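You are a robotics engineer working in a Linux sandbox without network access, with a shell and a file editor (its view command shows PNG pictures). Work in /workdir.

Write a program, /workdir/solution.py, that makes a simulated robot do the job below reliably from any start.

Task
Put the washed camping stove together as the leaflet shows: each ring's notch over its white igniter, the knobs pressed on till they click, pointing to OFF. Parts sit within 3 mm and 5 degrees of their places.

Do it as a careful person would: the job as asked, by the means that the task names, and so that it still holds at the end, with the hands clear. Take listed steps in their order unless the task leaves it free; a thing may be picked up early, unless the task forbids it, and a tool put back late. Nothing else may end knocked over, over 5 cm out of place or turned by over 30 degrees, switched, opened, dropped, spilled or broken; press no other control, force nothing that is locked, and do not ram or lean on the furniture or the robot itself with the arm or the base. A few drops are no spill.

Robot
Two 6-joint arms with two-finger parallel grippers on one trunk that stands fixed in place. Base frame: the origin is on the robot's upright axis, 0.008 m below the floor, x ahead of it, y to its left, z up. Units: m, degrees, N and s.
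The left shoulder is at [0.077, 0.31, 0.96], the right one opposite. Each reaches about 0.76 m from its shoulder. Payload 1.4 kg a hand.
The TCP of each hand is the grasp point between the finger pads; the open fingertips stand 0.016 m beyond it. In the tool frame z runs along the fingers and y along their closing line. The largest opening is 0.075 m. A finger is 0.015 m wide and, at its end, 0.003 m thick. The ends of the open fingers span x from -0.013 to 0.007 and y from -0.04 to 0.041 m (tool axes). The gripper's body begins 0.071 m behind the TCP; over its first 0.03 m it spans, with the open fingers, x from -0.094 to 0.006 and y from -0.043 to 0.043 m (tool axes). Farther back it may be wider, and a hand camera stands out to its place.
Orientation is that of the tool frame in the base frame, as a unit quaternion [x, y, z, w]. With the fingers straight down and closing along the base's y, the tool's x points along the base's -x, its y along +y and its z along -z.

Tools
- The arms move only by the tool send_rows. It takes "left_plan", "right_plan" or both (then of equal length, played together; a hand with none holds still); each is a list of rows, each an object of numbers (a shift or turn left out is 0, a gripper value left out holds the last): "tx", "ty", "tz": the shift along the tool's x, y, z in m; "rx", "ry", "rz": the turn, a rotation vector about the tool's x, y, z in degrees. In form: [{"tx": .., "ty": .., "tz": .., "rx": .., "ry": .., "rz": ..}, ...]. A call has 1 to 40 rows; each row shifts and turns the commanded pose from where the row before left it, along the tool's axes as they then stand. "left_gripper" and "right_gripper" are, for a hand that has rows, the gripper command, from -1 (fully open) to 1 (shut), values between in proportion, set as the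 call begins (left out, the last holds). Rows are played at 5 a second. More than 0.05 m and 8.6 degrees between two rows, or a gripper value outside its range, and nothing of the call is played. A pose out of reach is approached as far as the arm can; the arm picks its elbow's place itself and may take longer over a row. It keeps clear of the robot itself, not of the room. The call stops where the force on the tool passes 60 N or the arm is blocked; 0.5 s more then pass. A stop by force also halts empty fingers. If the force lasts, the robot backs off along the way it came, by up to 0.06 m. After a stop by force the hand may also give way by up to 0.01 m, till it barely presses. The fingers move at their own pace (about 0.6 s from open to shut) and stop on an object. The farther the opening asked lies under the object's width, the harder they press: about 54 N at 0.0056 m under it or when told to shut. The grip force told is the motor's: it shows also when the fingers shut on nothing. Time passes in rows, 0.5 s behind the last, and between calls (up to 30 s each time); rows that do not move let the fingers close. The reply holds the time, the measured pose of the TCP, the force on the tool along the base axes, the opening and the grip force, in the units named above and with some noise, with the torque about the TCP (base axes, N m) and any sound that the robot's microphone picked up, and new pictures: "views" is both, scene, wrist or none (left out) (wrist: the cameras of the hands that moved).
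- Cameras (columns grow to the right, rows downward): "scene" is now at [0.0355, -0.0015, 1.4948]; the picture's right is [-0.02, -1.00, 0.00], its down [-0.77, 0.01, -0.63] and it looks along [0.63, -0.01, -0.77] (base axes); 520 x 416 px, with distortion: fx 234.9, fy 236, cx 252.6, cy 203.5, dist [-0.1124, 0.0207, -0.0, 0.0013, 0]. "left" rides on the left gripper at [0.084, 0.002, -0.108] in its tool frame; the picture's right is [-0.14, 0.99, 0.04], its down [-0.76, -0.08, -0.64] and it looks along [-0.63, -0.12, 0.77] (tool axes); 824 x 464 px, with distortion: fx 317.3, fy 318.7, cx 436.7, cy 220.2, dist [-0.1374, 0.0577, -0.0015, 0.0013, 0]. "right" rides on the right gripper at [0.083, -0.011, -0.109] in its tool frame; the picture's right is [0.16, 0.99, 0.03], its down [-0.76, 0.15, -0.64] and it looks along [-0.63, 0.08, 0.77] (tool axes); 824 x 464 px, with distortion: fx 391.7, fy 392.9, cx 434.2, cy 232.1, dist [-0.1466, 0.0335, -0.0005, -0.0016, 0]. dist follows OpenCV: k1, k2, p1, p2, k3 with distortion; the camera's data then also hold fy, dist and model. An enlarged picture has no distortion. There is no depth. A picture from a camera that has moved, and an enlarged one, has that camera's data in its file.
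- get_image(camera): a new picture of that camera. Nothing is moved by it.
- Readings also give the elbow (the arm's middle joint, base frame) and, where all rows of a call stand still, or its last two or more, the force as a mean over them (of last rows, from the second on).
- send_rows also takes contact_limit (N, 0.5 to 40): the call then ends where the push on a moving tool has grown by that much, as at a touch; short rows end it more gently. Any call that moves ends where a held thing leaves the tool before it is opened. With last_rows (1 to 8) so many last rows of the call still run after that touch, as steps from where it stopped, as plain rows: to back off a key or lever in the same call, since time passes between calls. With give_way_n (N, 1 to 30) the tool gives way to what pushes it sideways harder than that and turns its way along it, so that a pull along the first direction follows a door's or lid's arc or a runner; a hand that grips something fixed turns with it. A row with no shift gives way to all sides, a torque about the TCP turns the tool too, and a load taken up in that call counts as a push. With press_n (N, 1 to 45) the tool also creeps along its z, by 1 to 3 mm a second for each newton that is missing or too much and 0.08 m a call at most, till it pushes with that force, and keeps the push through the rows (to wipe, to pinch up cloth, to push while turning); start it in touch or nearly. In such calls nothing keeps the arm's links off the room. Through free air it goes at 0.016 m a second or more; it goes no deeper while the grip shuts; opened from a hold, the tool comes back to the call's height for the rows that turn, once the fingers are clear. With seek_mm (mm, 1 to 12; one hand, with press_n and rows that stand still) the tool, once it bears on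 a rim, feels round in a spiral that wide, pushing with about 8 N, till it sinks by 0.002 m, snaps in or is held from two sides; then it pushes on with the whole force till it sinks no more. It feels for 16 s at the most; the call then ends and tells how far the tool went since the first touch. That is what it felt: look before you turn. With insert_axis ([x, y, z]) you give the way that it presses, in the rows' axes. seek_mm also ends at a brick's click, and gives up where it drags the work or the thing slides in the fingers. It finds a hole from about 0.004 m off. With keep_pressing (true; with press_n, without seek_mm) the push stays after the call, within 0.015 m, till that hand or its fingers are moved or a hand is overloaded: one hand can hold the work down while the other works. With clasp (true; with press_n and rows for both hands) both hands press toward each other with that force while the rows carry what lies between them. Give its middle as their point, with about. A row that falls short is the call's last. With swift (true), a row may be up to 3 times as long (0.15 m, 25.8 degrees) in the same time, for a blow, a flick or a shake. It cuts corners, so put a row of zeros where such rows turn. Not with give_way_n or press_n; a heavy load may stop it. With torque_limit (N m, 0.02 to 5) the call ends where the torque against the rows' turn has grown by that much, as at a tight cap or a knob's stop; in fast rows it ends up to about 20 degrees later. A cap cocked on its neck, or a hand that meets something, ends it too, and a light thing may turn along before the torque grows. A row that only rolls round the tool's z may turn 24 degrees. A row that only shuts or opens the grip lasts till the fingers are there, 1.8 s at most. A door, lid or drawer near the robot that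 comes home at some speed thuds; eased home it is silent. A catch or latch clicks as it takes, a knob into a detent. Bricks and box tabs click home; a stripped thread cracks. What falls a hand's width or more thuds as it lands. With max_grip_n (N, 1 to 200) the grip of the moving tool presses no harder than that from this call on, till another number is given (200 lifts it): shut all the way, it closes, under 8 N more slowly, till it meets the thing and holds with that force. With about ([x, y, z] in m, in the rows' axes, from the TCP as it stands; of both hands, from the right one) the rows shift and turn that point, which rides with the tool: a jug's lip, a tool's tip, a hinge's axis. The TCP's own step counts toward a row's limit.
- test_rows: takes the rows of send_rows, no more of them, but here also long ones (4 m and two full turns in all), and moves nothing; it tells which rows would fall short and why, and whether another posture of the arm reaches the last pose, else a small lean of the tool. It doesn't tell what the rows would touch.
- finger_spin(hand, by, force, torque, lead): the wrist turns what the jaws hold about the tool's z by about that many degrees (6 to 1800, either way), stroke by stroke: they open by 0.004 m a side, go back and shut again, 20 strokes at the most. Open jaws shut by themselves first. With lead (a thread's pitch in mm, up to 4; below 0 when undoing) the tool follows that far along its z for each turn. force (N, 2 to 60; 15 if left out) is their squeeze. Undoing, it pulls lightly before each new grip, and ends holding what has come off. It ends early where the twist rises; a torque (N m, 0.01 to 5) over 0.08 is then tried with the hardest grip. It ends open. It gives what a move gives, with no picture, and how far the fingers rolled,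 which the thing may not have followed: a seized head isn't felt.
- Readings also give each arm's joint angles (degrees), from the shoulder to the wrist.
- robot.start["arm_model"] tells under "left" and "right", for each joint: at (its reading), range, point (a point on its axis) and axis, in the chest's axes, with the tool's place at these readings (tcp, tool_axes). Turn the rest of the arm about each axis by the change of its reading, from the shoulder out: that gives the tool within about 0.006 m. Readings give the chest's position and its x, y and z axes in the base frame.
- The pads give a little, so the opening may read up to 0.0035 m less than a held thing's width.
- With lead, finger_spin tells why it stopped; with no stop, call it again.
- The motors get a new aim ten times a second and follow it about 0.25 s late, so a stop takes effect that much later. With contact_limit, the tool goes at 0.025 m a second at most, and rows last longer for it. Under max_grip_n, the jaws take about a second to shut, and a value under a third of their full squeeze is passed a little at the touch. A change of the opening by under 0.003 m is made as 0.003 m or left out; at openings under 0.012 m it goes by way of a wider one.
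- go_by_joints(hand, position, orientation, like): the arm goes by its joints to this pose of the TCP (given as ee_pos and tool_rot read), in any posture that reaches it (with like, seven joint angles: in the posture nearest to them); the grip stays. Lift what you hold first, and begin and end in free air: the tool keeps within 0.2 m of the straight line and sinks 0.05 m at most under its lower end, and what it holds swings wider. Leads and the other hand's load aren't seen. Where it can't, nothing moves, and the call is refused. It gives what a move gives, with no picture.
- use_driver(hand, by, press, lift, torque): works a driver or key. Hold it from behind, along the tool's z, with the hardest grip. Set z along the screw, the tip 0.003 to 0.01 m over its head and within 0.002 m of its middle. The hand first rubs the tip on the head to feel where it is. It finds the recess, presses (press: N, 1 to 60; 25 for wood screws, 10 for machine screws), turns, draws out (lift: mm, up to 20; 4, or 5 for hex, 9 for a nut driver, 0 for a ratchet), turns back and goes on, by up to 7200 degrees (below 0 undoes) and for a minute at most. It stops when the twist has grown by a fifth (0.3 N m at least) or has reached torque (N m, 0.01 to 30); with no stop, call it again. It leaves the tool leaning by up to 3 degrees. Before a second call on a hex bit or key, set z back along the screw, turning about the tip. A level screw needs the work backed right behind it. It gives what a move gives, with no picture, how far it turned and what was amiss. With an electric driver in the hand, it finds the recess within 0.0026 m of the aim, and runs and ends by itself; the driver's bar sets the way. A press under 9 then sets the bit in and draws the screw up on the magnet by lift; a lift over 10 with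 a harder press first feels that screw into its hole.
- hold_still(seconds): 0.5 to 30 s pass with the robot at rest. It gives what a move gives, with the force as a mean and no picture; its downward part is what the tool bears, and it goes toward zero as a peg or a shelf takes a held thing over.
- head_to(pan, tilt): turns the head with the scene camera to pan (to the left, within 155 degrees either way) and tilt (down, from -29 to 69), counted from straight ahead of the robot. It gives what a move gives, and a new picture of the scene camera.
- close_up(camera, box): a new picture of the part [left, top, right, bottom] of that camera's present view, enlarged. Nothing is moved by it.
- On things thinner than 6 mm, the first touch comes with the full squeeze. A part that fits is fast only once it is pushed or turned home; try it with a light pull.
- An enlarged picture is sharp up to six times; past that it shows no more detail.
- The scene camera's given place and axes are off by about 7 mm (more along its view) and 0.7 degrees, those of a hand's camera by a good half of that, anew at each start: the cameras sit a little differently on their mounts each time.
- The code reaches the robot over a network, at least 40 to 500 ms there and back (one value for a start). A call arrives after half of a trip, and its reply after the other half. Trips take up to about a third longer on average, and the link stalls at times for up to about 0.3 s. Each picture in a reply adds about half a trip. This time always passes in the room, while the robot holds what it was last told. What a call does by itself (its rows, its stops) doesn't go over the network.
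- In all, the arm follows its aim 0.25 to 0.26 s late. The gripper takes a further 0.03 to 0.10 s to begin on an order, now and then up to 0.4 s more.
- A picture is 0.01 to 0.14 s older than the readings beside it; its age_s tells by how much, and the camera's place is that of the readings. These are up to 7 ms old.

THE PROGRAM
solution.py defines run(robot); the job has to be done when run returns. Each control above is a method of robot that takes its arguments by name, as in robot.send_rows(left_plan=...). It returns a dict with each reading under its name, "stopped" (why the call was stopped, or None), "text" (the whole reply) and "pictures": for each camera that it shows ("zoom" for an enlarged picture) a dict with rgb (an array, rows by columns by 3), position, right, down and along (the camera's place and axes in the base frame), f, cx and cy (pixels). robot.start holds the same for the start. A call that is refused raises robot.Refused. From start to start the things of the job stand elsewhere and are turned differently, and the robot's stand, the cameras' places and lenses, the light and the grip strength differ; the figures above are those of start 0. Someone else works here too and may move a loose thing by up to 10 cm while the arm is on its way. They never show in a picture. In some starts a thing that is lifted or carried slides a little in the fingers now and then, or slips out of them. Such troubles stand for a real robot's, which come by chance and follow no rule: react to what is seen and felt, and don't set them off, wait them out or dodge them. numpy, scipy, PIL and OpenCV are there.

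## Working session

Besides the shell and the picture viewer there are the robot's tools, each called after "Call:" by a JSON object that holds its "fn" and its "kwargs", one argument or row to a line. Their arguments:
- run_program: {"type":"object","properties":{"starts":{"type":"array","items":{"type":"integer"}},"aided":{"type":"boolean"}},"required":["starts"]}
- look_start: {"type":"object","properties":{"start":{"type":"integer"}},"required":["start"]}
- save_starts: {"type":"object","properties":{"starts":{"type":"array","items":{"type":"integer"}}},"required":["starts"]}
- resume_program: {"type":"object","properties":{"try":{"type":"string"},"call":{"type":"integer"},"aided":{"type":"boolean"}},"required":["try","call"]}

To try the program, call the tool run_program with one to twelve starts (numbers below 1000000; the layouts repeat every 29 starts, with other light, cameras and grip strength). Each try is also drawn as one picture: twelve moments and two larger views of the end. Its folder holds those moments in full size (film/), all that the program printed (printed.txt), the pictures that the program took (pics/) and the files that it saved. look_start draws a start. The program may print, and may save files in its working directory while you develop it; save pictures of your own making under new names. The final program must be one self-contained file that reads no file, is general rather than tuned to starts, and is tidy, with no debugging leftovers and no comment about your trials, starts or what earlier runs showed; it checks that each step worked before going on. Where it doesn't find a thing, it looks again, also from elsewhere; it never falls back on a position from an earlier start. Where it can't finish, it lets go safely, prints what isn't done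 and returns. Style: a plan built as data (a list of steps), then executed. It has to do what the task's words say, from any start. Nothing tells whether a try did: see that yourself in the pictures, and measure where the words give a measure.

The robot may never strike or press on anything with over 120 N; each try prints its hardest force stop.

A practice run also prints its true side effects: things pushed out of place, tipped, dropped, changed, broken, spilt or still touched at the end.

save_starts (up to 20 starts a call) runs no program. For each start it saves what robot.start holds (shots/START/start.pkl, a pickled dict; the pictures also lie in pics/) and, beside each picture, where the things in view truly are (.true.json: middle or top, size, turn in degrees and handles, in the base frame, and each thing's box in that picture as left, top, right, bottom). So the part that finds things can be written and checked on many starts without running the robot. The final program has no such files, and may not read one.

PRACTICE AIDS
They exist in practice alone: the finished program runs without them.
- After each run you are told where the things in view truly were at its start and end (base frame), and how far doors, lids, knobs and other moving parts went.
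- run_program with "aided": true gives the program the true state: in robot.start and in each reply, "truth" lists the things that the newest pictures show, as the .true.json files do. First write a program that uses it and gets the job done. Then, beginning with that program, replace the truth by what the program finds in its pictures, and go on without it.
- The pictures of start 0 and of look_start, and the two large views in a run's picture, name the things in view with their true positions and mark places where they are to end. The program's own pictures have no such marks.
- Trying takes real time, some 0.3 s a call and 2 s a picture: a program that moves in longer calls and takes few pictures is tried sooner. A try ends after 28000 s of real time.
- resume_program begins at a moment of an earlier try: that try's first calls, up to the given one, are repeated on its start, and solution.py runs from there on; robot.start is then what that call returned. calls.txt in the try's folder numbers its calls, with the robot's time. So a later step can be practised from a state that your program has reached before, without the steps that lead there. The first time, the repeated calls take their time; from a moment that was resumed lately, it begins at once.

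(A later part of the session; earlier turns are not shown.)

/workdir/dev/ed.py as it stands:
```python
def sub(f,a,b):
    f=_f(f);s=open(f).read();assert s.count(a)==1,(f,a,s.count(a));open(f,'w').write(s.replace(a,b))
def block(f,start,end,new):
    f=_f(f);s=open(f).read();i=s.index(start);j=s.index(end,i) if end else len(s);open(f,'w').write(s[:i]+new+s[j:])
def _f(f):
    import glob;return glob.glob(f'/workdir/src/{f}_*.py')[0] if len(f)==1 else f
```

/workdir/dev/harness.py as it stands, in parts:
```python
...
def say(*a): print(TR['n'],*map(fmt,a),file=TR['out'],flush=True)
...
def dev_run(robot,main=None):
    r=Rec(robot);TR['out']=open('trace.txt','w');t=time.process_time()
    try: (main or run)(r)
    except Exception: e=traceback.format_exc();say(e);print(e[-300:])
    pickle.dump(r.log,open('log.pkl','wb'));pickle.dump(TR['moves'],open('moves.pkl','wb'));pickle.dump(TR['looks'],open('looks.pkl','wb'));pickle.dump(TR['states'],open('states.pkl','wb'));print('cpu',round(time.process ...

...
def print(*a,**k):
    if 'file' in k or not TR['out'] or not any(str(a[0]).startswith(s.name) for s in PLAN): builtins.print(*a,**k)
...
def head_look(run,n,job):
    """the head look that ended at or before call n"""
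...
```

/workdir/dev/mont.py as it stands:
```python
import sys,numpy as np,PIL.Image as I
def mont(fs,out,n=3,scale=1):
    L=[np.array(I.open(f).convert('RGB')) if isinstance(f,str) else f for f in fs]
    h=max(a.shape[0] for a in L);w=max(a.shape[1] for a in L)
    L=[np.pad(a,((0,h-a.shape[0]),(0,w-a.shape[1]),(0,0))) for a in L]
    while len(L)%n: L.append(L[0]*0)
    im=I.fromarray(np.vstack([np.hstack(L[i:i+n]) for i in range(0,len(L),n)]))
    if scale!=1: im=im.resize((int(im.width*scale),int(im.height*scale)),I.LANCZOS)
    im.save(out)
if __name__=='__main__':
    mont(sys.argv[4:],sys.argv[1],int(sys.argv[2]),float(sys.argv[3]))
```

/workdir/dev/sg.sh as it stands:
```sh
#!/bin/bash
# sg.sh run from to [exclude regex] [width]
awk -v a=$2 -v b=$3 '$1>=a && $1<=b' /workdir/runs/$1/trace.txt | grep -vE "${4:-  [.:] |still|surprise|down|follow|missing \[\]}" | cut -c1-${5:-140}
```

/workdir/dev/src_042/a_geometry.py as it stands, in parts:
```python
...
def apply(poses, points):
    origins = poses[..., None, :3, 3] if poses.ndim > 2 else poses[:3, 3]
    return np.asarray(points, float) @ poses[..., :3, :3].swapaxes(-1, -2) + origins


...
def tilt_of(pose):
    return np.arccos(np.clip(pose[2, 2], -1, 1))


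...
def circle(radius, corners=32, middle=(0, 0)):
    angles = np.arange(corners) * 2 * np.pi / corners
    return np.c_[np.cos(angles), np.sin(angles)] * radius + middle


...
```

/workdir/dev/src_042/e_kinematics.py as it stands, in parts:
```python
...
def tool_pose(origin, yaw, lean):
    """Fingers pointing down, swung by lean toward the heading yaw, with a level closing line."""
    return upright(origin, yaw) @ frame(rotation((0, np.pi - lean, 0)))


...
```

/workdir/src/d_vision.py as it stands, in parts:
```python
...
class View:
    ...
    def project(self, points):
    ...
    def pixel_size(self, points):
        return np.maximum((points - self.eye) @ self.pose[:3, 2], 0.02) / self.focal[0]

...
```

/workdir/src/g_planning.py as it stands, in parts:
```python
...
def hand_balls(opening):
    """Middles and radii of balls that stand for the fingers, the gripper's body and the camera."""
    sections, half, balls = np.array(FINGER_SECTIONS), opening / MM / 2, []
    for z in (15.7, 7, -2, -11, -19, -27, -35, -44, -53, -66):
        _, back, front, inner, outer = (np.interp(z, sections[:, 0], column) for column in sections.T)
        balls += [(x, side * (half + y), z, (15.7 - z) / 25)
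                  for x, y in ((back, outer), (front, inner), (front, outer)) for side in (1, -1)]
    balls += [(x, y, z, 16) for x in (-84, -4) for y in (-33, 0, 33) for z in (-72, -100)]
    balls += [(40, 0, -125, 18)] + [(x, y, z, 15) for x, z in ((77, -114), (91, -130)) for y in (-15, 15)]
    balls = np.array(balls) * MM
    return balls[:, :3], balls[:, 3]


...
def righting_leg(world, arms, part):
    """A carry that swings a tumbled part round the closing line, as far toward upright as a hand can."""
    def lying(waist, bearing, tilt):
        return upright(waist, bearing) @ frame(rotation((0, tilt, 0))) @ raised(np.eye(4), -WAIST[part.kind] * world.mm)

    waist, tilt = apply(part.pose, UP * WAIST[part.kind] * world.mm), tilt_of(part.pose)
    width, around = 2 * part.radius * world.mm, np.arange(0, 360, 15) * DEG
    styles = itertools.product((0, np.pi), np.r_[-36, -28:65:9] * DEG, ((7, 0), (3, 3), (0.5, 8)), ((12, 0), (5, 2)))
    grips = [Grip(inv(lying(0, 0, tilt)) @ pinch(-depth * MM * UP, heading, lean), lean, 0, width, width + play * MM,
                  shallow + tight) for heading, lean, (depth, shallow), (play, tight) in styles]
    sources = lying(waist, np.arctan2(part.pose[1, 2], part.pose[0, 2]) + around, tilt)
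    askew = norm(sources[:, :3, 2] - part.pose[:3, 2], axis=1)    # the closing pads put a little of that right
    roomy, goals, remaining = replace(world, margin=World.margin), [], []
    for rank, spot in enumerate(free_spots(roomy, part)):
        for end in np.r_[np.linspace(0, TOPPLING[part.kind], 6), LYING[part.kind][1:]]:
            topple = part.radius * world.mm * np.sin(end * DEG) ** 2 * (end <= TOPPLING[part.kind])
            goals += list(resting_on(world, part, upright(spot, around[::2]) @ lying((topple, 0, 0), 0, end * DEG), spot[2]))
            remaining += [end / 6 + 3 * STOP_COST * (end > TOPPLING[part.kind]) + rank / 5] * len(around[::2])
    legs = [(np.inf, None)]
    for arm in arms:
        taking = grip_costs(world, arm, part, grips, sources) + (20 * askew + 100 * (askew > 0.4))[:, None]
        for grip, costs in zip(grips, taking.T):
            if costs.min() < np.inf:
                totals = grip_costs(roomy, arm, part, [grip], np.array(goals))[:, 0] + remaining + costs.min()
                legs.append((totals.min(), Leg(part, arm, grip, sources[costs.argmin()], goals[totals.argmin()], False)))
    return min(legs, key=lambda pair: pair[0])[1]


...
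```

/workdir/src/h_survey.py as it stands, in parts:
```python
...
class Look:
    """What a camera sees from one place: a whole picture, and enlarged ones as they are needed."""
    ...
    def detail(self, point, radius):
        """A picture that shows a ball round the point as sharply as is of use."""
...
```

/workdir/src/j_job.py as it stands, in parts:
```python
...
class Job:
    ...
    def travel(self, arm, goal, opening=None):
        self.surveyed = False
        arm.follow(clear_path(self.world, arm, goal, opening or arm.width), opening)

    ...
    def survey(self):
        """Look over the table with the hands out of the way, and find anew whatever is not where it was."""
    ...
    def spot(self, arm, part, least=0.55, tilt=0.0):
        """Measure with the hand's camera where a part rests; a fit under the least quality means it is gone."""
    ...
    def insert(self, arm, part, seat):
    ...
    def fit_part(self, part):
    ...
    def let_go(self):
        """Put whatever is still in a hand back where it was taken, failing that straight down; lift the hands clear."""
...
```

Call:
{"fn": "run_program", "kwargs": {
  "starts": [44,47,45],
  "aided": true
}}

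```text
start 44: the program ran to its end; ended at 201 s after 108 calls; force stops 0; side effects: none; picture: runs/046_start44/film.png
truly, at the start (base frame, m): medium burner ring middle [0.355, -0.284, 0.743], turned 77.0 degrees; medium burner cap middle [0.395, 0.226, 0.736], turned -172.0 degrees; pan support middle [0.463, 0.536, 0.753], turned 117.0 degrees; small burner ring middle [0.421, -0.394, 0.743], turned 123.0 degrees; small burner cap middle [0.339, -0.073, 0.736], turned -86.0 degrees; pan support middle [0.674, 0.5, 0.753], turned -21.0 degrees; large burner ring middle [0.417, 0.296, 0.743], turned -96.0 degrees; large burner cap middle [0.377, 0.044, 0.736], turned -114.0 degrees; pan support middle [0.611, -0.231, 0.753], turned 174.0 degrees; stove knob middle [0.405, 0.146, 0.743], turned -26.0 degrees; stove knob middle [0.326, -0.156, 0.743], turned -132.0 degrees; stove knob middle [0.355, -0.019, 0.743], turned -75.0 degrees; camping stove middle [0.581, 0.112, 0.769], turned -95.0 degrees
truly, at the end (base frame, m): medium burner ring middle [0.355, -0.284, 0.743], turned 77.0 degrees; medium burner cap middle [0.395, 0.226, 0.736], turned -172.0 degrees; pan support middle [0.463, 0.536, 0.753], turned 117.0 degrees; small burner ring middle [0.421, -0.394, 0.743], turned 123.0 degrees; small burner cap middle [0.339, -0.073, 0.736], turned -86.0 degrees; pan support middle [0.674, 0.5, 0.753], turned -21.0 degrees; large burner ring middle [0.417, 0.296, 0.743], turned -96.0 degrees; large burner cap middle [0.377, 0.044, 0.736], turned -114.0 degrees; pan support middle [0.611, -0.231, 0.753], turned 174.0 degrees; stove knob middle [0.405, 0.146, 0.743], turned -26.0 degrees; stove knob middle [0.326, -0.156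, 0.743], turned -132.0 degrees; stove knob middle [0.355, -0.019, 0.743], turned -75.0 degrees
['X the small cap is not where it was', "X the fingers don't get down to the medium cap", 'X the large cap is not where it was']
cpu 22

start 47: the program ran to its end; ended at 226 s after 143 calls; force stops 0; side effects: none; picture: runs/046_start47/film.png
truly, at the start (base frame, m): medium burner ring middle [0.534, -0.309, 0.76], turned -155.0 degrees; medium burner cap middle [0.342, 0.188, 0.753], turned -84.0 degrees; pan support middle [0.415, 0.482, 0.77], turned 23.0 degrees; small burner ring middle [0.347, 0.06, 0.76], turned 51.0 degrees; small burner cap middle [0.386, -0.035, 0.753], turned 128.0 degrees; pan support middle [0.685, 0.44, 0.77], turned -104.0 degrees; large burner ring middle [0.394, -0.116, 0.76], turned -172.0 degrees; large burner cap middle [0.423, -0.261, 0.753], turned 113.0 degrees; pan support middle [0.657, -0.308, 0.77], turned 24.0 degrees; stove knob middle [0.365, 0.293, 0.76], turned 153.0 degrees; stove knob middle [0.502, -0.423, 0.76], turned -51.0 degrees; stove knob middle [0.352, -0.171, 0.76], turned -168.0 degrees; camping stove middle [0.563, 0.081, 0.785], turned -87.0 degrees
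truly, at the end (base frame, m): medium burner ring middle [0.534, -0.309, 0.76], turned -155.0 degrees; medium burner cap middle [0.342, 0.188, 0.753], turned -84.0 degrees; pan support middle [0.415, 0.482, 0.77], turned 23.0 degrees; small burner ring middle [0.347, 0.06, 0.76], turned 51.0 degrees; small burner cap middle [0.386, -0.035, 0.753], turned 128.0 degrees; pan support middle [0.685, 0.44, 0.77], turned -104.0 degrees; large burner ring middle [0.394, -0.116, 0.76], turned -172.0 degrees; large burner cap middle [0.472, -0.259, 0.753], turned 112.0 degrees; pan support middle [0.657, -0.308, 0.77], turned 24.0 degrees; stove knob middle [0.365, 0.293, 0.76], turned 153.0 degrees; stove knob middle [0.502, -0.423, 0.76], turned -51.0 degrees; stove knob middle [0.352, -0.171, 0.76], turned -168.0 degrees
['X the small cap is not where it was', 'X something holds the left hand back', 'large cap drop 10 0', 'X the large cap is not where it was']
cpu 27

start 45: the program ran to its end; ended at 409 s after 280 calls; force stops 0; side effects: cs body was pushed out of place; picture: runs/046_start45/film.png
truly, at the start (base frame, m): medium burner ring middle [0.355, -0.175, 0.751], turned -64.0 degrees; medium burner cap middle [0.31, 0.215, 0.744], turned 51.0 degrees; pan support middle [0.318, 0.528, 0.762], turned -160.0 degrees; small burner ring middle [0.317, 0.396, 0.751], turned 136.0 degrees; small burner cap middle [0.314, 0.046, 0.744], turned 114.0 degrees; pan support middle [0.498, 0.593, 0.762], turned 1.0 degrees; large burner ring middle [0.536, -0.208, 0.751], turned 80.0 degrees; large burner cap middle [0.458, -0.303, 0.744], turned -67.0 degrees; pan support middle [0.736, -0.274, 0.762], turned 9.0 degrees; stove knob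 middle [0.365, -0.022, 0.751], turned 28.0 degrees; stove knob middle [0.304, 0.15, 0.751], turned -134.0 degrees; stove knob middle [0.611, -0.407, 0.751], turned -85.0 degrees; camping stove middle [0.524, 0.114, 0.778], turned -81.0 degrees
truly, at the end (base frame, m): medium burner ring middle [0.355, -0.175, 0.751], turned -64.0 degrees; medium burner cap middle [0.31, 0.215, 0.744], turned 51.0 degrees; pan support middle [0.318, 0.528, 0.762], turned -160.0 degrees; small burner ring middle [0.317, 0.396, 0.751], turned 136.0 degrees; small burner cap middle [0.314, 0.046, 0.744], turned 114.0 degrees; pan support middle [0.498, 0.593, 0.762], turned 1.0 degrees; large burner ring middle [0.536, -0.208, 0.751], turned 80.0 degrees; large burner cap middle [0.428, -0.339, 0.744], turned -30.0 degrees; pan support middle [0.736, -0.274, 0.762], turned 9.0 degrees; stove knob middle [0.365, -0.022, 0.751], turned 28.0 degrees; stove knob middle [0.322, 0.116, 0.751], turned -112.0 degrees; stove knob middle [0.611, -0.407, 0.751], turned -85.0 degrees
["X the fingers don't get down to the small cap", 'X something holds the left hand back', 'large cap drop 11 0', 'large cap drop 12 180', "the fingers don't get down to the large cap", '> 180', "the fingers don't get down to the large cap", '> 180', "the fingers don't get down to the large cap", '> 180', "the fingers don't get down to the large cap", '> 180', "the fingers don't get down to the large cap", '> 180']
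cpu 51
```

```bash
cd /workdir && grep -n " leg \|SETBACK" runs/046_start45/trace.txt | cut -d: -f2- | cut -c1-120 | head -8; n=$(grep " leg " runs/046_start45/trace.txt | head -1 | cut -d' ' -f1); dev/sg.sh 046_start45 $n $((n+14)) "xx" 170 | grep -v "still\|lead\|  : [skm]"
```

```text
86 SETBACK the fingers don't get down to the small cap
106 SETBACK something holds the left hand back
173 leg large cap 2 right lean 144 w 61.7 open 74 head -0 from [ 0.42 -0.34] to [0.49 0.06] last False
183 SETBACK the fingers don't get down to the large cap
195 leg large cap 2 right lean 144 w 61.7 open 74 head -0 from [ 0.42 -0.34] to [0.49 0.06] last False
205 SETBACK the fingers don't get down to the large cap
217 leg large cap 2 right lean 144 w 61.7 open 74 head -0 from [ 0.42 -0.34] to [0.49 0.06] last False
226 SETBACK the fingers don't get down to the large cap
173   : large ring [ 0.53 -0.21  0.73] None truth-est [64.4 29.1 -0.1] yaw 0.6 tilt 0/0.1
173   : large cap [ 0.42 -0.34  0.74] None truth-est [69.7 25.3 -2.9] yaw 0.0 tilt 180/179.7
173 missing []
173 margin 0.003
173 leg large cap 2 right lean 144 w 61.7 open 74 head -0 from [ 0.42 -0.34] to [0.49 0.06] last False
174   . R 33 lag (-0.0 2.3 -1.1 -0.4 0.3 0.5) F [-1. -0.  2.] w 0.0749 {'right_gripper': -0.9656940404798628}  
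175 stove R [sh 0.00 q 0.00 n 0] (0.0 0.0 0.0 0.0 0.0 0.0)
175 side 1.339 1.12
175 spot large cap [sh 0.98 q 1.12 n 110] moved (0.6 -2.8 0.0 -0.3 -0.5 -9.9) truth-est [69.1 28.1 -2.9] yaw 0.0 tilt 180/179.8
176   . R 5 lag (-0.9 1.3 -1.9 0.4 -0.1 -0.5) F [-2. -0.  0.] w 0.0749   
177 stove R [sh 0.00 q 0.00 n 0] (0.0 0.0 0.0 0.0 0.0 -0.0)
177 side 1.335 1.086
177 spot large cap [sh 0.94 q 1.10 n 105] moved (-0.1 -0.6 0.0 0.0 0.1 3.4) truth-est [69.3 28.7 -3. ] yaw 0.0 tilt 180/179.8
178   . R 1 lag (0.1 1.9 1.0 0.3 -0.4 0.3) F [ 4.  1. -1.] w 0.0749   
179   . R 1 lag (0.9 2.7 1.5 0.1 -0.6 0.4) F [ 3.  1. -1.] w 0.0749   
180   . R 1 lag (0.9 2.7 2.4 0.1 -0.4 0.1) F [ 2.  0. -1.] w 0.0749   
181   . R 2 lag (-0.7 2.5 -1.4 -0.1 0.0 0.2) F [ 1. -1.  0.] w 0.0749   
181 down (1.7 0.6 10.3 0.2 -0.7 0.2) 0.00136
182   . R 2 lag (-2.1 1.7 -5.9 -0.0 0.1 0.2) F [-0.  1.  3.] w 0.0749   
182 down (1.5 0.5 5.1 0.1 -0.8 0.2) 0.00586
183   . R 1 lag (-3.6 1.1 -10.7 0.3 0.2 -0.1) F [1. 2. 3.] w 0.0749   
183 down (1.6 0.5 5.1 -0.2 -0.9 0.5) 0.01074
183 SETBACK the fingers don't get down to the large cap
184   . R 1 lag (0.2 1.9 -0.9 0.1 -0.0 0.2) F [0. 0. 0.] w 0.0749   
185   . R 1 lag (0.2 1.7 -0.6 0.1 -0.1 0.1) F [ 0.  0. -0.] w 0.0749 {'right_gripper': -1.0}  
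186   . R 6 lag (0.3 0.7 3.0 0.0 -0.3 -0.0) F [-0. -0. -0.] w 0.0749   
187   . R 31 lag (-2.2 1.7 -0.2 0.1 0.3 -0.7) F [ 0. -1.  1.] w 0.0749   
```

```bash
cd /workdir && echo "046_start45 183" > dev/resume.txt && cat > solution.py <<'E'
import sys; sys.path.insert(0,'/workdir/dev')
from lib import *
import lib
def main(robot):
    j=Job(robot);a=j.arms[1];k=Look(j.head);m,r=hand_balls(.075);P=apply(a.pose,m);ims=[]
    def draw(v):
        im=v.rgb.copy()
        for p,q in zip(P,r): cv2.circle(im,tuple(v.project(p).round().astype(int)),int(max(1,q/v.pixel_size(p))),(0,255,0))
        ims.append(cv2.resize(im,(int(v.size[0]*500/v.size[1]),500)))
    draw(k.detail(apply(a.pose,(-.05,0,-.08)),.15))
    b=j.arms[0];c=apply(a.pose,(-.05,0,-.08));T=tool_pose((.40,.0,.90),-68*DEG,50*DEG);j.travel(b,T);draw(Look(b).detail(c,.13))
    cv2.imwrite('/workdir/v/a.png',np.hstack(ims)[...,::-1])
def run(robot): lib.dev_run(robot,main)
E
```

```text
(no output)
```

Call:
{"fn": "resume_program", "kwargs": {
  "try": "046_start45",
  "call": 183
}}

```text
start 45: the program ran to its end; ended at 271 s after 0 calls; force stops 0; side effects: cs body was pushed out of place; picture: runs/047_start45/film.png
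truly, at the start (base frame, m): medium burner ring middle [0.355, -0.175, 0.751], turned -64.0 degrees; medium burner cap middle [0.31, 0.215, 0.744], turned 51.0 degrees; pan support middle [0.318, 0.528, 0.762], turned -160.0 degrees; small burner ring middle [0.317, 0.396, 0.751], turned 136.0 degrees; small burner cap middle [0.314, 0.046, 0.744], turned 114.0 degrees; pan support middle [0.498, 0.593, 0.762], turned 1.0 degrees; large burner ring middle [0.536, -0.208, 0.751], turned 80.0 degrees; large burner cap middle [0.458, -0.303, 0.744], turned -67.0 degrees; pan support middle [0.736, -0.274, 0.762], turned 9.0 degrees; stove knob middle [0.365, -0.022, 0.751], turned 28.0 degrees; stove knob middle [0.304, 0.15, 0.751], turned -134.0 degrees; stove knob middle [0.611, -0.407, 0.751], turned -85.0 degrees; camping stove middle [0.524, 0.114, 0.778], turned -81.0 degrees
truly, at the end (base frame, m): medium burner ring middle [0.355, -0.175, 0.751], turned -64.0 degrees; medium burner cap middle [0.31, 0.215, 0.744], turned 51.0 degrees; pan support middle [0.318, 0.528, 0.762], turned -160.0 degrees; small burner ring middle [0.317, 0.396, 0.751], turned 136.0 degrees; small burner cap middle [0.314, 0.046, 0.744], turned 114.0 degrees; pan support middle [0.498, 0.593, 0.762], turned 1.0 degrees; large burner ring middle [0.536, -0.208, 0.751], turned 80.0 degrees; large burner cap middle [0.428, -0.339, 0.744], turned -30.0 degrees; pan support middle [0.736, -0.274, 0.762], turned 9.0 degrees; stove knob middle [0.365, -0.022, 0.751], turned 28.0 degrees; stove knob middle [0.322, 0.116, 0.751], turned -112.0 degrees; stove knob middle [0.611, -0.407, 0.751], turned -85.0 degrees
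.py", line 97, in _keep
    s.__dict__=resumed_job(r).__dict__;s.upset=any(a.load for a in s.arms)
               ~~~~~~~~~~~^^^
  File "/workdir/dev/harness.py", line 30, in resumed_job
    a,b,c,TR['W'],TR['s']=pickle.loads(S[int(n)])
                                       ~^^^^^^^^
KeyError: 183

cpu 0
```

View /workdir/v/a.png

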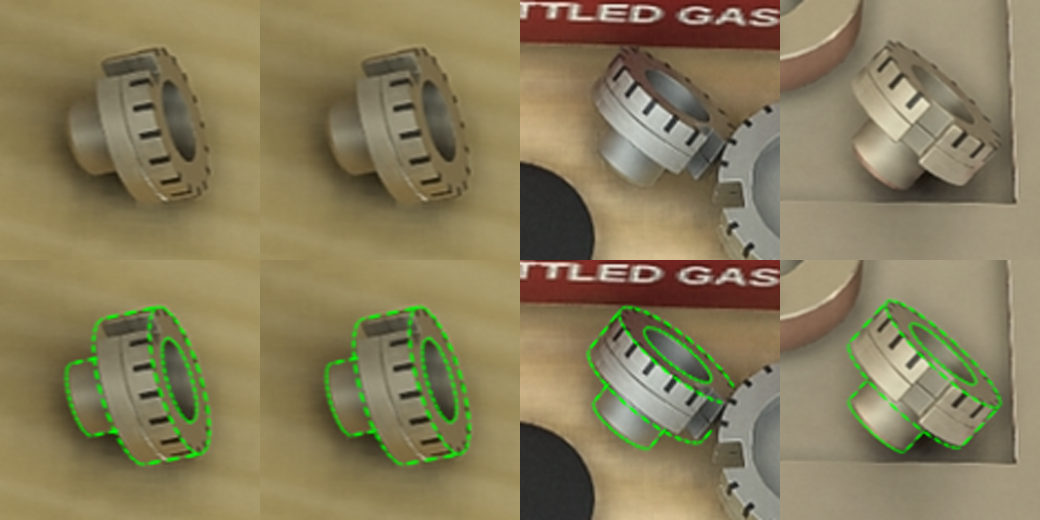

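```bash
cd /workdir && echo "046_start45 173" > dev/resume.txt && sed -i 's/a=j.arms\[1\];k=/a=j.arms[1];a.note(robot.start);a.command=a.reading;k=/' solution.py
```

```text
(no output)
```

Call:
{"fn": "resume_program", "kwargs": {
  "try": "046_start45",
  "call": 183
}}

```text
start 45: the program ran to its end; ended at 280 s after 5 calls; force stops 0; side effects: cs body was pushed out of place; picture: runs/048_start45/film.png
truly, at the start (base frame, m): medium burner ring middle [0.355, -0.175, 0.751], turned -64.0 degrees; medium burner cap middle [0.31, 0.215, 0.744], turned 51.0 degrees; pan support middle [0.318, 0.528, 0.762], turned -160.0 degrees; small burner ring middle [0.317, 0.396, 0.751], turned 136.0 degrees; small burner cap middle [0.314, 0.046, 0.744], turned 114.0 degrees; pan support middle [0.498, 0.593, 0.762], turned 1.0 degrees; large burner ring middle [0.536, -0.208, 0.751], turned 80.0 degrees; large burner cap middle [0.458, -0.303, 0.744], turned -67.0 degrees; pan support middle [0.736, -0.274, 0.762], turned 9.0 degrees; stove knob middle [0.365, -0.022, 0.751], turned 28.0 degrees; stove knob middle [0.304, 0.15, 0.751], turned -134.0 degrees; stove knob middle [0.611, -0.407, 0.751], turned -85.0 degrees; camping stove middle [0.524, 0.114, 0.778], turned -81.0 degrees
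truly, at the end (base frame, m): medium burner ring middle [0.355, -0.175, 0.751], turned -64.0 degrees; medium burner cap middle [0.31, 0.215, 0.744], turned 51.0 degrees; pan support middle [0.318, 0.528, 0.762], turned -160.0 degrees; small burner ring middle [0.317, 0.396, 0.751], turned 136.0 degrees; small burner cap middle [0.314, 0.046, 0.744], turned 114.0 degrees; large burner ring middle [0.536, -0.208, 0.751], turned 80.0 degrees; large burner cap middle [0.428, -0.339, 0.744], turned -30.0 degrees; pan support middle [0.736, -0.274, 0.762], turned 9.0 degrees; stove knob middle [0.365, -0.022, 0.751], turned 28.0 degrees; stove knob middle [0.322, 0.116, 0.751], turned -112.0 degrees; stove knob middle [0.611, -0.407, 0.751], turned -85.0 degrees; camping stove middle [0.584, 0.143, 0.778], turned -80.0 degrees
cpu 0
```

View /workdir/v/a.png

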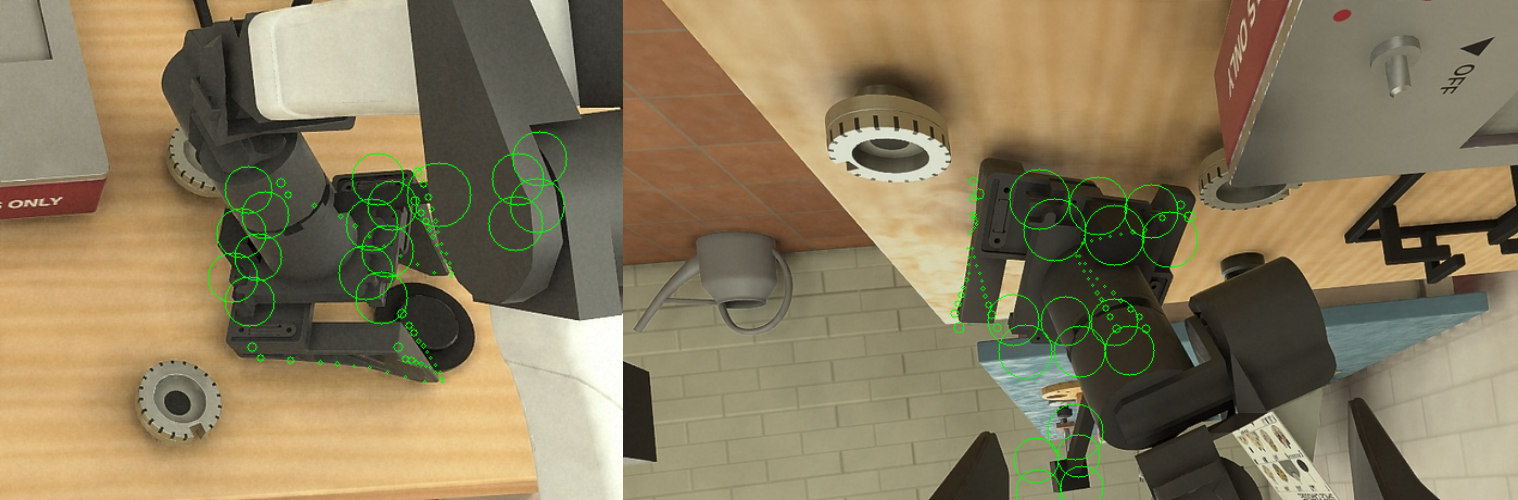

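```bash
cd /workdir/dev && python - <<'E'
from ed import *
sub('g',"    balls += [(x, y, z, 16) for x in (-84, -4)","    balls += [(-88, side * (half + 14), -53, 12) for side in (1, -1)]\n    balls += [(x, y, z, 16) for x in (-84, -4)")
sub('g',"np.r_[-36, -28:65:9] * DEG","np.r_[-36, -31, -26:65:9] * DEG")
E
(python p5.py "range(1,60,6)" > /tmp/a & python p5.py "range(4,60,6)" > /tmp/b; wait; cat /tmp/a /tmp/b | grep "180\|FAIL" | cut -c1-120)
cat > ../solution.py <<'E'
import sys; sys.path.insert(0,'/workdir/dev')
from lib import *
import lib
def main(robot):
    j=Job(robot);w=j.world;p=[q for q in w.parts if q.is_tumbled][0];O=[];j.tidy_look=head_look('046_start45',60,j)
    for k in range(4):
        if p in j.missing or not p.is_tumbled: break
        try: j.fit_part(p)
        except Setback as e: say('SETBACK',e);O.append(str(e));j.let_go()
        j.survey();O.append('> '+('lost' if p in j.missing else f'{tilt_of(p.pose)/DEG:.0f}'))
    print(O)
def run(robot): lib.dev_run(robot,main)
E
```

```text
1 ok   medium cap 180 [-153. -114.]  c0R64^>64  c0L50 2
7 ok   small cap 180 [45.  2.]  c1L46^>80  c1L34 1
13 ok   small cap 180 [ 92. -63.]  c1R64^>64  c1L40 2
31 ok   medium cap 180 [  23. -158.]  c0L55^>64  c0L34 1
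37 ok   large cap 180 [ 208. -145.]  c2L64^>48  c2L40 4
43 ok   medium cap 180 [ 106. -205.]  c0L-31^>80  c0L15 3
55 ok   small cap 180 [-61.  -2.]  c1L64^>64  c1L34 1
10 ok   small cap 180 [ 227. -162.]  c1L-31^>80  c1L20 3
16 ok   medium cap 180 [-162.  -50.]  c0L64^>64  c0L15 2
28 ok   medium cap 180 [-115.   -2.]  c0L46t^>80  c0L20 1
34 ok   large cap 180 [136. -39.]  c2L64^>64  c2L45 1
40 ok   medium cap 180 [-94. -53.]  c0R64^>64  c0L34 2
46 ok   medium cap 180 [ 165. -167.]  c0R55^>64  c0L34 3
52 ok   small cap 180 [124. -47.]  c1L64^>64  c1R40 2
```

Call:
{"fn": "resume_program", "kwargs": {
  "try": "046_start45",
  "call": 173,
  "aided": true
}}

```text
start 45: the program ran to its end; ended at 377 s after 87 calls; force stops 0; side effects: cs body was pushed out of place; picture: runs/049_start45/film.png
truly, at the start (base frame, m): medium burner ring middle [0.355, -0.175, 0.751], turned -64.0 degrees; medium burner cap middle [0.31, 0.215, 0.744], turned 51.0 degrees; pan support middle [0.318, 0.528, 0.762], turned -160.0 degrees; small burner ring middle [0.317, 0.396, 0.751], turned 136.0 degrees; small burner cap middle [0.314, 0.046, 0.744], turned 114.0 degrees; pan support middle [0.498, 0.593, 0.762], turned 1.0 degrees; large burner ring middle [0.536, -0.208, 0.751], turned 80.0 degrees; large burner cap middle [0.458, -0.303, 0.744], turned -67.0 degrees; pan support middle [0.736, -0.274, 0.762], turned 9.0 degrees; stove knob middle [0.365, -0.022, 0.751], turned 28.0 degrees; stove knob middle [0.304, 0.15, 0.751], turned -134.0 degrees; stove knob middle [0.611, -0.407, 0.751], turned -85.0 degrees; camping stove middle [0.524, 0.114, 0.778], turned -81.0 degrees
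truly, at the end (base frame, m): medium burner ring middle [0.355, -0.175, 0.751], turned -64.0 degrees; medium burner cap middle [0.31, 0.215, 0.744], turned 51.0 degrees; pan support middle [0.318, 0.528, 0.762], turned -160.0 degrees; small burner ring middle [0.317, 0.396, 0.751], turned 136.0 degrees; small burner cap middle [0.314, 0.046, 0.744], turned 114.0 degrees; pan support middle [0.498, 0.593, 0.762], turned 1.0 degrees; large burner ring middle [0.536, -0.208, 0.751], turned 80.0 degrees; large burner cap middle [0.428, -0.339, 0.744], turned -30.0 degrees; pan support middle [0.736, -0.274, 0.762], turned 9.0 degrees; stove knob middle [0.365, -0.022, 0.751], turned 28.0 degrees; stove knob middle [0.322, 0.116, 0.751], turned -112.0 degrees; stove knob middle [0.611, -0.407, 0.751], turned -85.0 degrees
["the fingers don't get down to the large cap", '> 180', "the fingers don't get down to the large cap", '> 180', "the fingers don't get down to the large cap", '> 180', "the fingers don't get down to the large cap", '> 180']
cpu 19
```

```bash
cd /workdir && dev/sg.sh 049_start45 0 11 "xx" 170 | grep -v "still\|lead\|  : [skm]"; python - <<'E'
import sys;sys.path.insert(0,'/workdir/dev')
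from lib import *
fs=sorted(glob.glob('/workdir/runs/049_start45/o*spot.jpg'))[:2];print(fs)
cv2.imwrite('/workdir/v/a.png',np.hstack([cv2.imread(f) for f in fs]))
E
```

```text
0 margin 0.003
0 leg large cap 2 right lean 149 w 61.7 open 74 head -0 from [ 0.42 -0.34] to [0.5  0.06] last False
1   . R 32 lag (0.0 1.4 -2.1 -0.5 0.3 0.6) F [1. 0. 2.] w 0.0749 {'right_gripper': -0.9656940404798628}  
2 stove R [sh 0.00 q 0.00 n 0] (0.0 0.0 0.0 0.0 0.0 0.0)
2 side 1.347 1.135
2 spot large cap [sh 0.96 q 1.13 n 108] moved (0.3 -3.0 -0.1 -0.5 -0.2 1.7) truth-est [69.4 28.4 -2.8] yaw 0.0 tilt 180/179.7
3   . R 4 lag (-0.4 0.6 -0.5 -0.2 0.2 0.2) F [ 1. -0.  1.] w 0.0749   
4 stove R [sh 0.00 q 0.00 n 0] (0.0 0.0 0.0 0.0 0.0 -0.0)
4 side 1.344 1.13
4 spot large cap [sh 0.98 q 1.13 n 110] moved (0.3 -0.1 0.0 -0.2 -0.1 -1.9) truth-est [69.1 28.5 -2.8] yaw 0.0 tilt 180/179.5
5   . R 1 lag (0.3 2.7 -0.5 -0.0 -0.0 0.1) F [ 0.  0. -0.] w 0.0749   
6   . R 2 lag (0.9 2.4 -1.9 0.2 -0.2 -0.1) F [-1. -0.  1.] w 0.0749   
6 down (-0.7 -1.1 9.6 -0.3 0.4 0.2) 0.001846
7   . R 2 lag (0.3 2.9 -5.6 0.2 -0.2 -0.1) F [-1.  1.  2.] w 0.0749   
7 down (0.7 -0.6 4.0 -0.3 0.4 0.2) 0.005627
8   . R 1 lag (-0.8 3.0 -9.1 0.7 -0.2 -0.3) F [0. 1. 5.] w 0.0749   
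8 down (1.2 -0.1 3.7 -0.9 0.4 0.5) 0.009105
8 SETBACK the fingers don't get down to the large cap
9   . R 1 lag (0.3 2.0 -1.1 0.1 -0.2 0.1) F [ 1.  0. -1.] w 0.0749   
10   . R 1 lag (0.4 1.6 -0.9 0.1 -0.2 0.1) F [-0. -0.  1.] w 0.0749 {'right_gripper': -1.0}  
11   . R 6 lag (0.9 0.8 2.5 -0.0 -0.3 0.1) F [ 0.  1. -1.] w 0.0749   
['/workdir/runs/049_start45/o002_spot.jpg', '/workdir/runs/049_start45/o004_spot.jpg']
```

View /workdir/v/a.png

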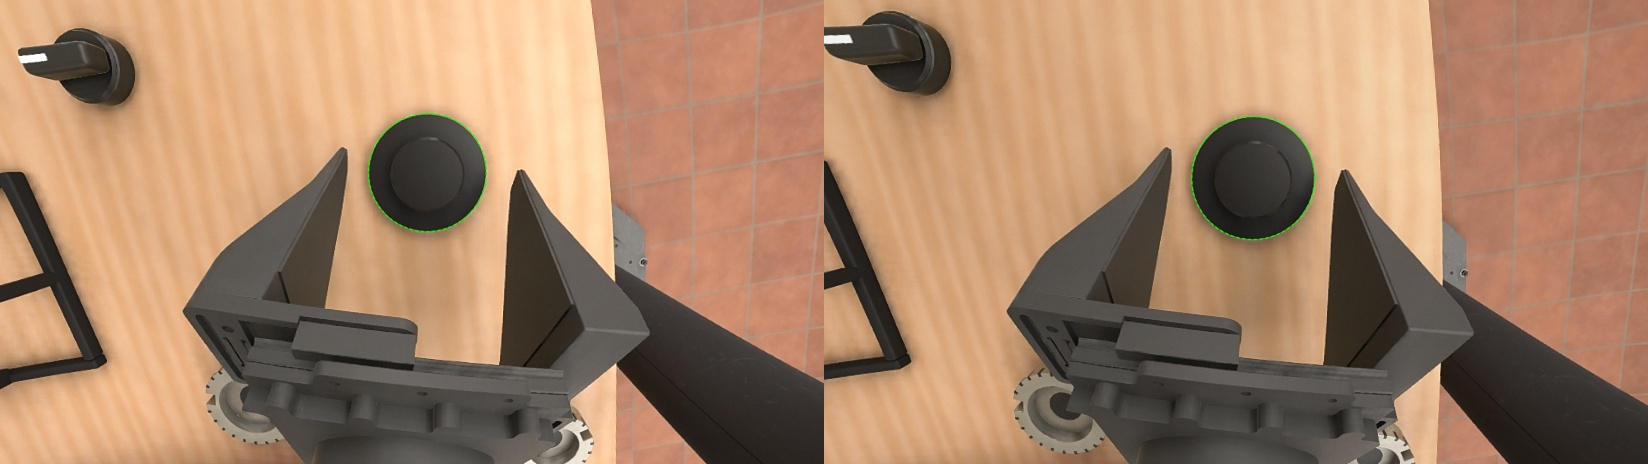

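```bash
cd /workdir && wc -l src/* && cat src/i_arm.py
```

```text
     6 src/_doc.txt
    97 src/a_geometry.py
    98 src/b_shape.py
   118 src/c_models.py
   246 src/d_vision.py
   116 src/e_kinematics.py
   164 src/f_world.py
   324 src/g_planning.py
   301 src/h_survey.py
   176 src/i_arm.py
   503 src/j_job.py
  2149 total
# ---------------------------------------------------------------- an arm

WIDEST = 0.075
BEARING = 8 * MM         # a tool that stays this far above its command is held up by more than friction


class Setback(Exception):
    """A step did not work out; the job looks again and has another go."""


class Arm:
    def __init__(self, robot, name):
        self.robot, self.name, self.side = robot, name, SIDES[name]
        self.calibration = Calibration(self.side)
        self.play = 0.0                  # of the shoulder's gear
        self.load = self.hold = None     # the part in the hand, and its pose in the tool frame
        self.weight = 0.0                # of that part
        self.sounds = []
        self.reading = self.command = self.read_pose(robot.start)
        self.told_mount = self.mount = inv(self.reading) @ View(robot.start["pictures"][name]).told
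        self.rest = tool_pose(PARKED * [1, self.side, 1], self.side * 70 * DEG, 12 * DEG)
        self.note(robot.start)

    def read_pose(self, reply):
        return frame(Rotation.from_quat(reply[f"{self.name}_tool_rot"]).as_matrix(), reply[f"{self.name}_ee_pos"])

    def note(self, reply):
        self.track(self.read_pose(reply))
        self.width = reply[f"{self.name}_width"]
        self.force = np.array(reply[f"{self.name}_ft_force"])
        self.sounds += re.findall(r"\w+", str(reply.get("heard") or ""))

    def track(self, reading):
        before, after = Posture(self.side, np.array([self.reading, reading])).angles[:, 0]
        self.play = np.clip(self.play + before - after, -BACKLASH, BACKLASH)
        self.calibration.fade(reading)
        self.reading = reading

    @property
    def bent(self):
        """The reading, moved by what the motors can't feel: the play of the shoulder and the flex of the links."""
        swing = Posture(self.side, self.reading).error_terms()[0]
        return nudged(self.reading, self.play * swing - FLEX * offset(self.reading, self.command))

    @property
    def pose(self):
        return self.calibration.true_pose(self.bent)

    def leeway(self, poses):
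        """How far the joints stay from their limits, both as they truly stand and as they are read."""
        return np.minimum(*Posture(self.side, np.array([poses, self.calibration.reading_for(poses)])).leeway)

    def send(self, commands, opening=None, pace=0.03, pause=0):
        """Lead the commanded pose through the given ones, by at most `pace` a row, as far as each is in reach."""
        rows, served = [], []
        for number, command in enumerate(commands, 1):
            step = offset(self.command, command)
            count = 1 + int(max(norm(step[:3]) / pace, norm(step[3:]) / (8 * DEG)))
            served += [number] * count
            for _ in range(count):
                shift, turn = step.reshape(2, 3) / count @ self.command[:3, :3]
                rows.append(dict(zip(("tx", "ty", "tz", "rx", "ry", "rz"), [*shift.tolist(), *(turn / DEG).tolist()])))
                self.command = nudged(self.command, step / count)
        rows, served = rows + [{}] * pause, served + [len(commands)] * pause
        fingers = {} if opening is None else {f"{self.name}_gripper": float(max(1 - 2 * opening / WIDEST, -1))}
        for first in range(0, len(rows), 40):
            reply = self.robot.send_rows(**{f"{self.name}_plan": rows[first:first + 40]}, **fingers)
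            self.note(reply)
            trace("send", self, len(rows), fingers, reply)  #DEV
            if reply["stopped"]:
                self.command = self.reading
                raise Setback(f"the {self.name} arm {reply['stopped']}")
            if short := re.search(r"out of reach.*?row (\d+)", reply["text"]):
                self.command = self.reading
                return self.send(commands[served[first + int(short[1]) - 1]:], pace=pace)

    def carrying(self, readings, relief=0.0):
        """The commands that hold the tool at these readings under the weight of its load, less a relief."""
        if not self.load:
            return readings
        return Posture(self.side, readings).straining((self.weight - relief) * UP, self.hold[:3, 3])

    @property
    def lag(self):
        """How far the tool stays above the place where its command would hold it in free air."""
        return (self.carrying(self.reading) - self.command)[2, 3]

    def weigh(self, trust):
        """Correct the weight of a freely hanging load by how far the arm sags."""
        if self.load:
            give = (self.carrying(self.reading) - self.carrying(self.reading, 1.0))[2, 3]
            usual = WEIGHT[self.load.kind]
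            self.weight = np.clip(self.weight - trust * self.lag / give, 0.3 * usual, 3 * usual)

    def follow(self, path, opening=None, pace=0.03):
        self.send(self.carrying(self.calibration.reading_for(np.array(path))), opening, pace, pause=1)

    def rise(self, height):
        """Pull up lightly; tells whether the hand came along, which it doesn't while it holds what is fast."""
        start = self.pose
        self.follow([start, raised(start, height)], pace=0.01)
        return (self.pose - start)[2, 3] > height / 4

    def settle(self, goal, tolerance, tries=8):
        """Work the soft joints toward a pose till the tool is over it; its height matters less."""
        for _ in range(tries):
            miss = offset(self.pose, goal)
            if norm(miss[:2]) < tolerance and abs(miss[2]) < 3 * MM and norm(miss[3:]) < 0.8 * DEG:
                break
            if distance(self.carrying(self.reading), self.command) > 0.04:
                raise Setback(f"something holds the {self.name} hand back")
            miss[2] = max(miss[2], -8 * MM) * (abs(miss[2]) > 2 * MM)
            self.send([nudged(self.command, miss)], pace=0.008)
            self.weigh(0.2)

    def lower(self, goal, stride):
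        """Go down to a pose in strides, till the tool is there or bears on something; returns the height left."""
        miss = goal[:3, 3] - self.pose[:3, 3]
        for _ in range(20):
            if miss[2] > -0.8 * MM or self.lag > 2 * BEARING:
                break
            self.send([frame(origin=[*miss[:2], np.clip(miss[2], -stride, -2 * MM)]) @ self.command], pace=0.008)
            before, miss = miss, goal[:3, 3] - self.pose[:3, 3]
            trace("down", offset(goal, self.pose), self.lag)  #DEV
            if miss[2] - before[2] < 0.7 * MM and (self.lag > BEARING or self.force[2] > 4):
                break
        return -miss[2]

    def press(self, force):
        """Push down on whatever the tool bears on, and a little outward if that spares the soft wrist."""
        posture = Posture(self.side, self.reading)
        outward = np.cross(posture.axes[1], UP)
        pushes = (share * force * (slant * outward - UP) for share in np.arange(1, 0, -0.02) for slant in np.arange(5) / 20)
        self.send([posture.straining(next(push for push in pushes if posture.give(push) < MOST_GIVE))], pace=0.02)

    def rub(self, goal):
        """Circle over a pose with the load barely bearing, so that a part which rests on a rim drops in."""
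        middle = frame(origin=(goal - self.pose)[:3, 3] * [1, 1, 0]) @ self.carrying(self.reading, 1.0)
        spiral = np.tile(level(circle(1, 8), 0), (3, 1)) * np.linspace(3 * MM, 7 * MM, 24)[:, None]
        self.send([middle, *frame(origin=spiral) @ middle, middle], pace=0.008)

    def drag(self, way):
        """Slide what the fingers hold along the table, pulling only as hard as it takes."""
        start, force, come = self.reading, 3.0, 0.0
        for _ in range(30):
            if come > norm(way) or force > 25:
                break
            posture = Posture(self.side, frame(origin=come * unit(way)) @ start)
            self.send([posture.straining(force * unit(way))], pace=0.008)
            before, come = come, (self.reading - start)[:3, 3] @ unit(way)
            force += np.clip(1 - (come - before) / (3 * MM), -1, 1) * 1.5
            trace("drag", force, come)  #DEV
        self.press(0)

    def set_fingers(self, opening):
        self.send([], opening, pause=1)

    def picture(self, box=None):
        view = take_picture(self.robot, self.name, box)
        self.track(view.told @ inv(self.told_mount))
        view.pose = self.pose @ self.mount
        return view

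    def fingers(self):
        return finger_shape(round(self.width, 3)), self.pose

    def find_fingers(self):
        """Learn how the camera sits on its bracket from where it sees the open fingers."""
        view, (shape, tool) = self.picture(), self.fingers()
        _, start = match(view, shape, [tool], shifts(12 * MM, 1.5 * MM, view.pose[:3, :2].T), 1.5 * MM)[0]
        result = fit([view], shape, tool, [4 * MM] * 3 + [0.003] * 3, np.array([4, 3, 2, 1, 1]) * MM,
                     about=view.pose, start=start)
        trace("fingers", self.name, result, offset(self.mount, inv(result.pose) @ view.pose))  #DEV
        if result.share > 0.6:
            self.mount = inv(result.pose) @ view.pose
        return result.share > 0.6
```

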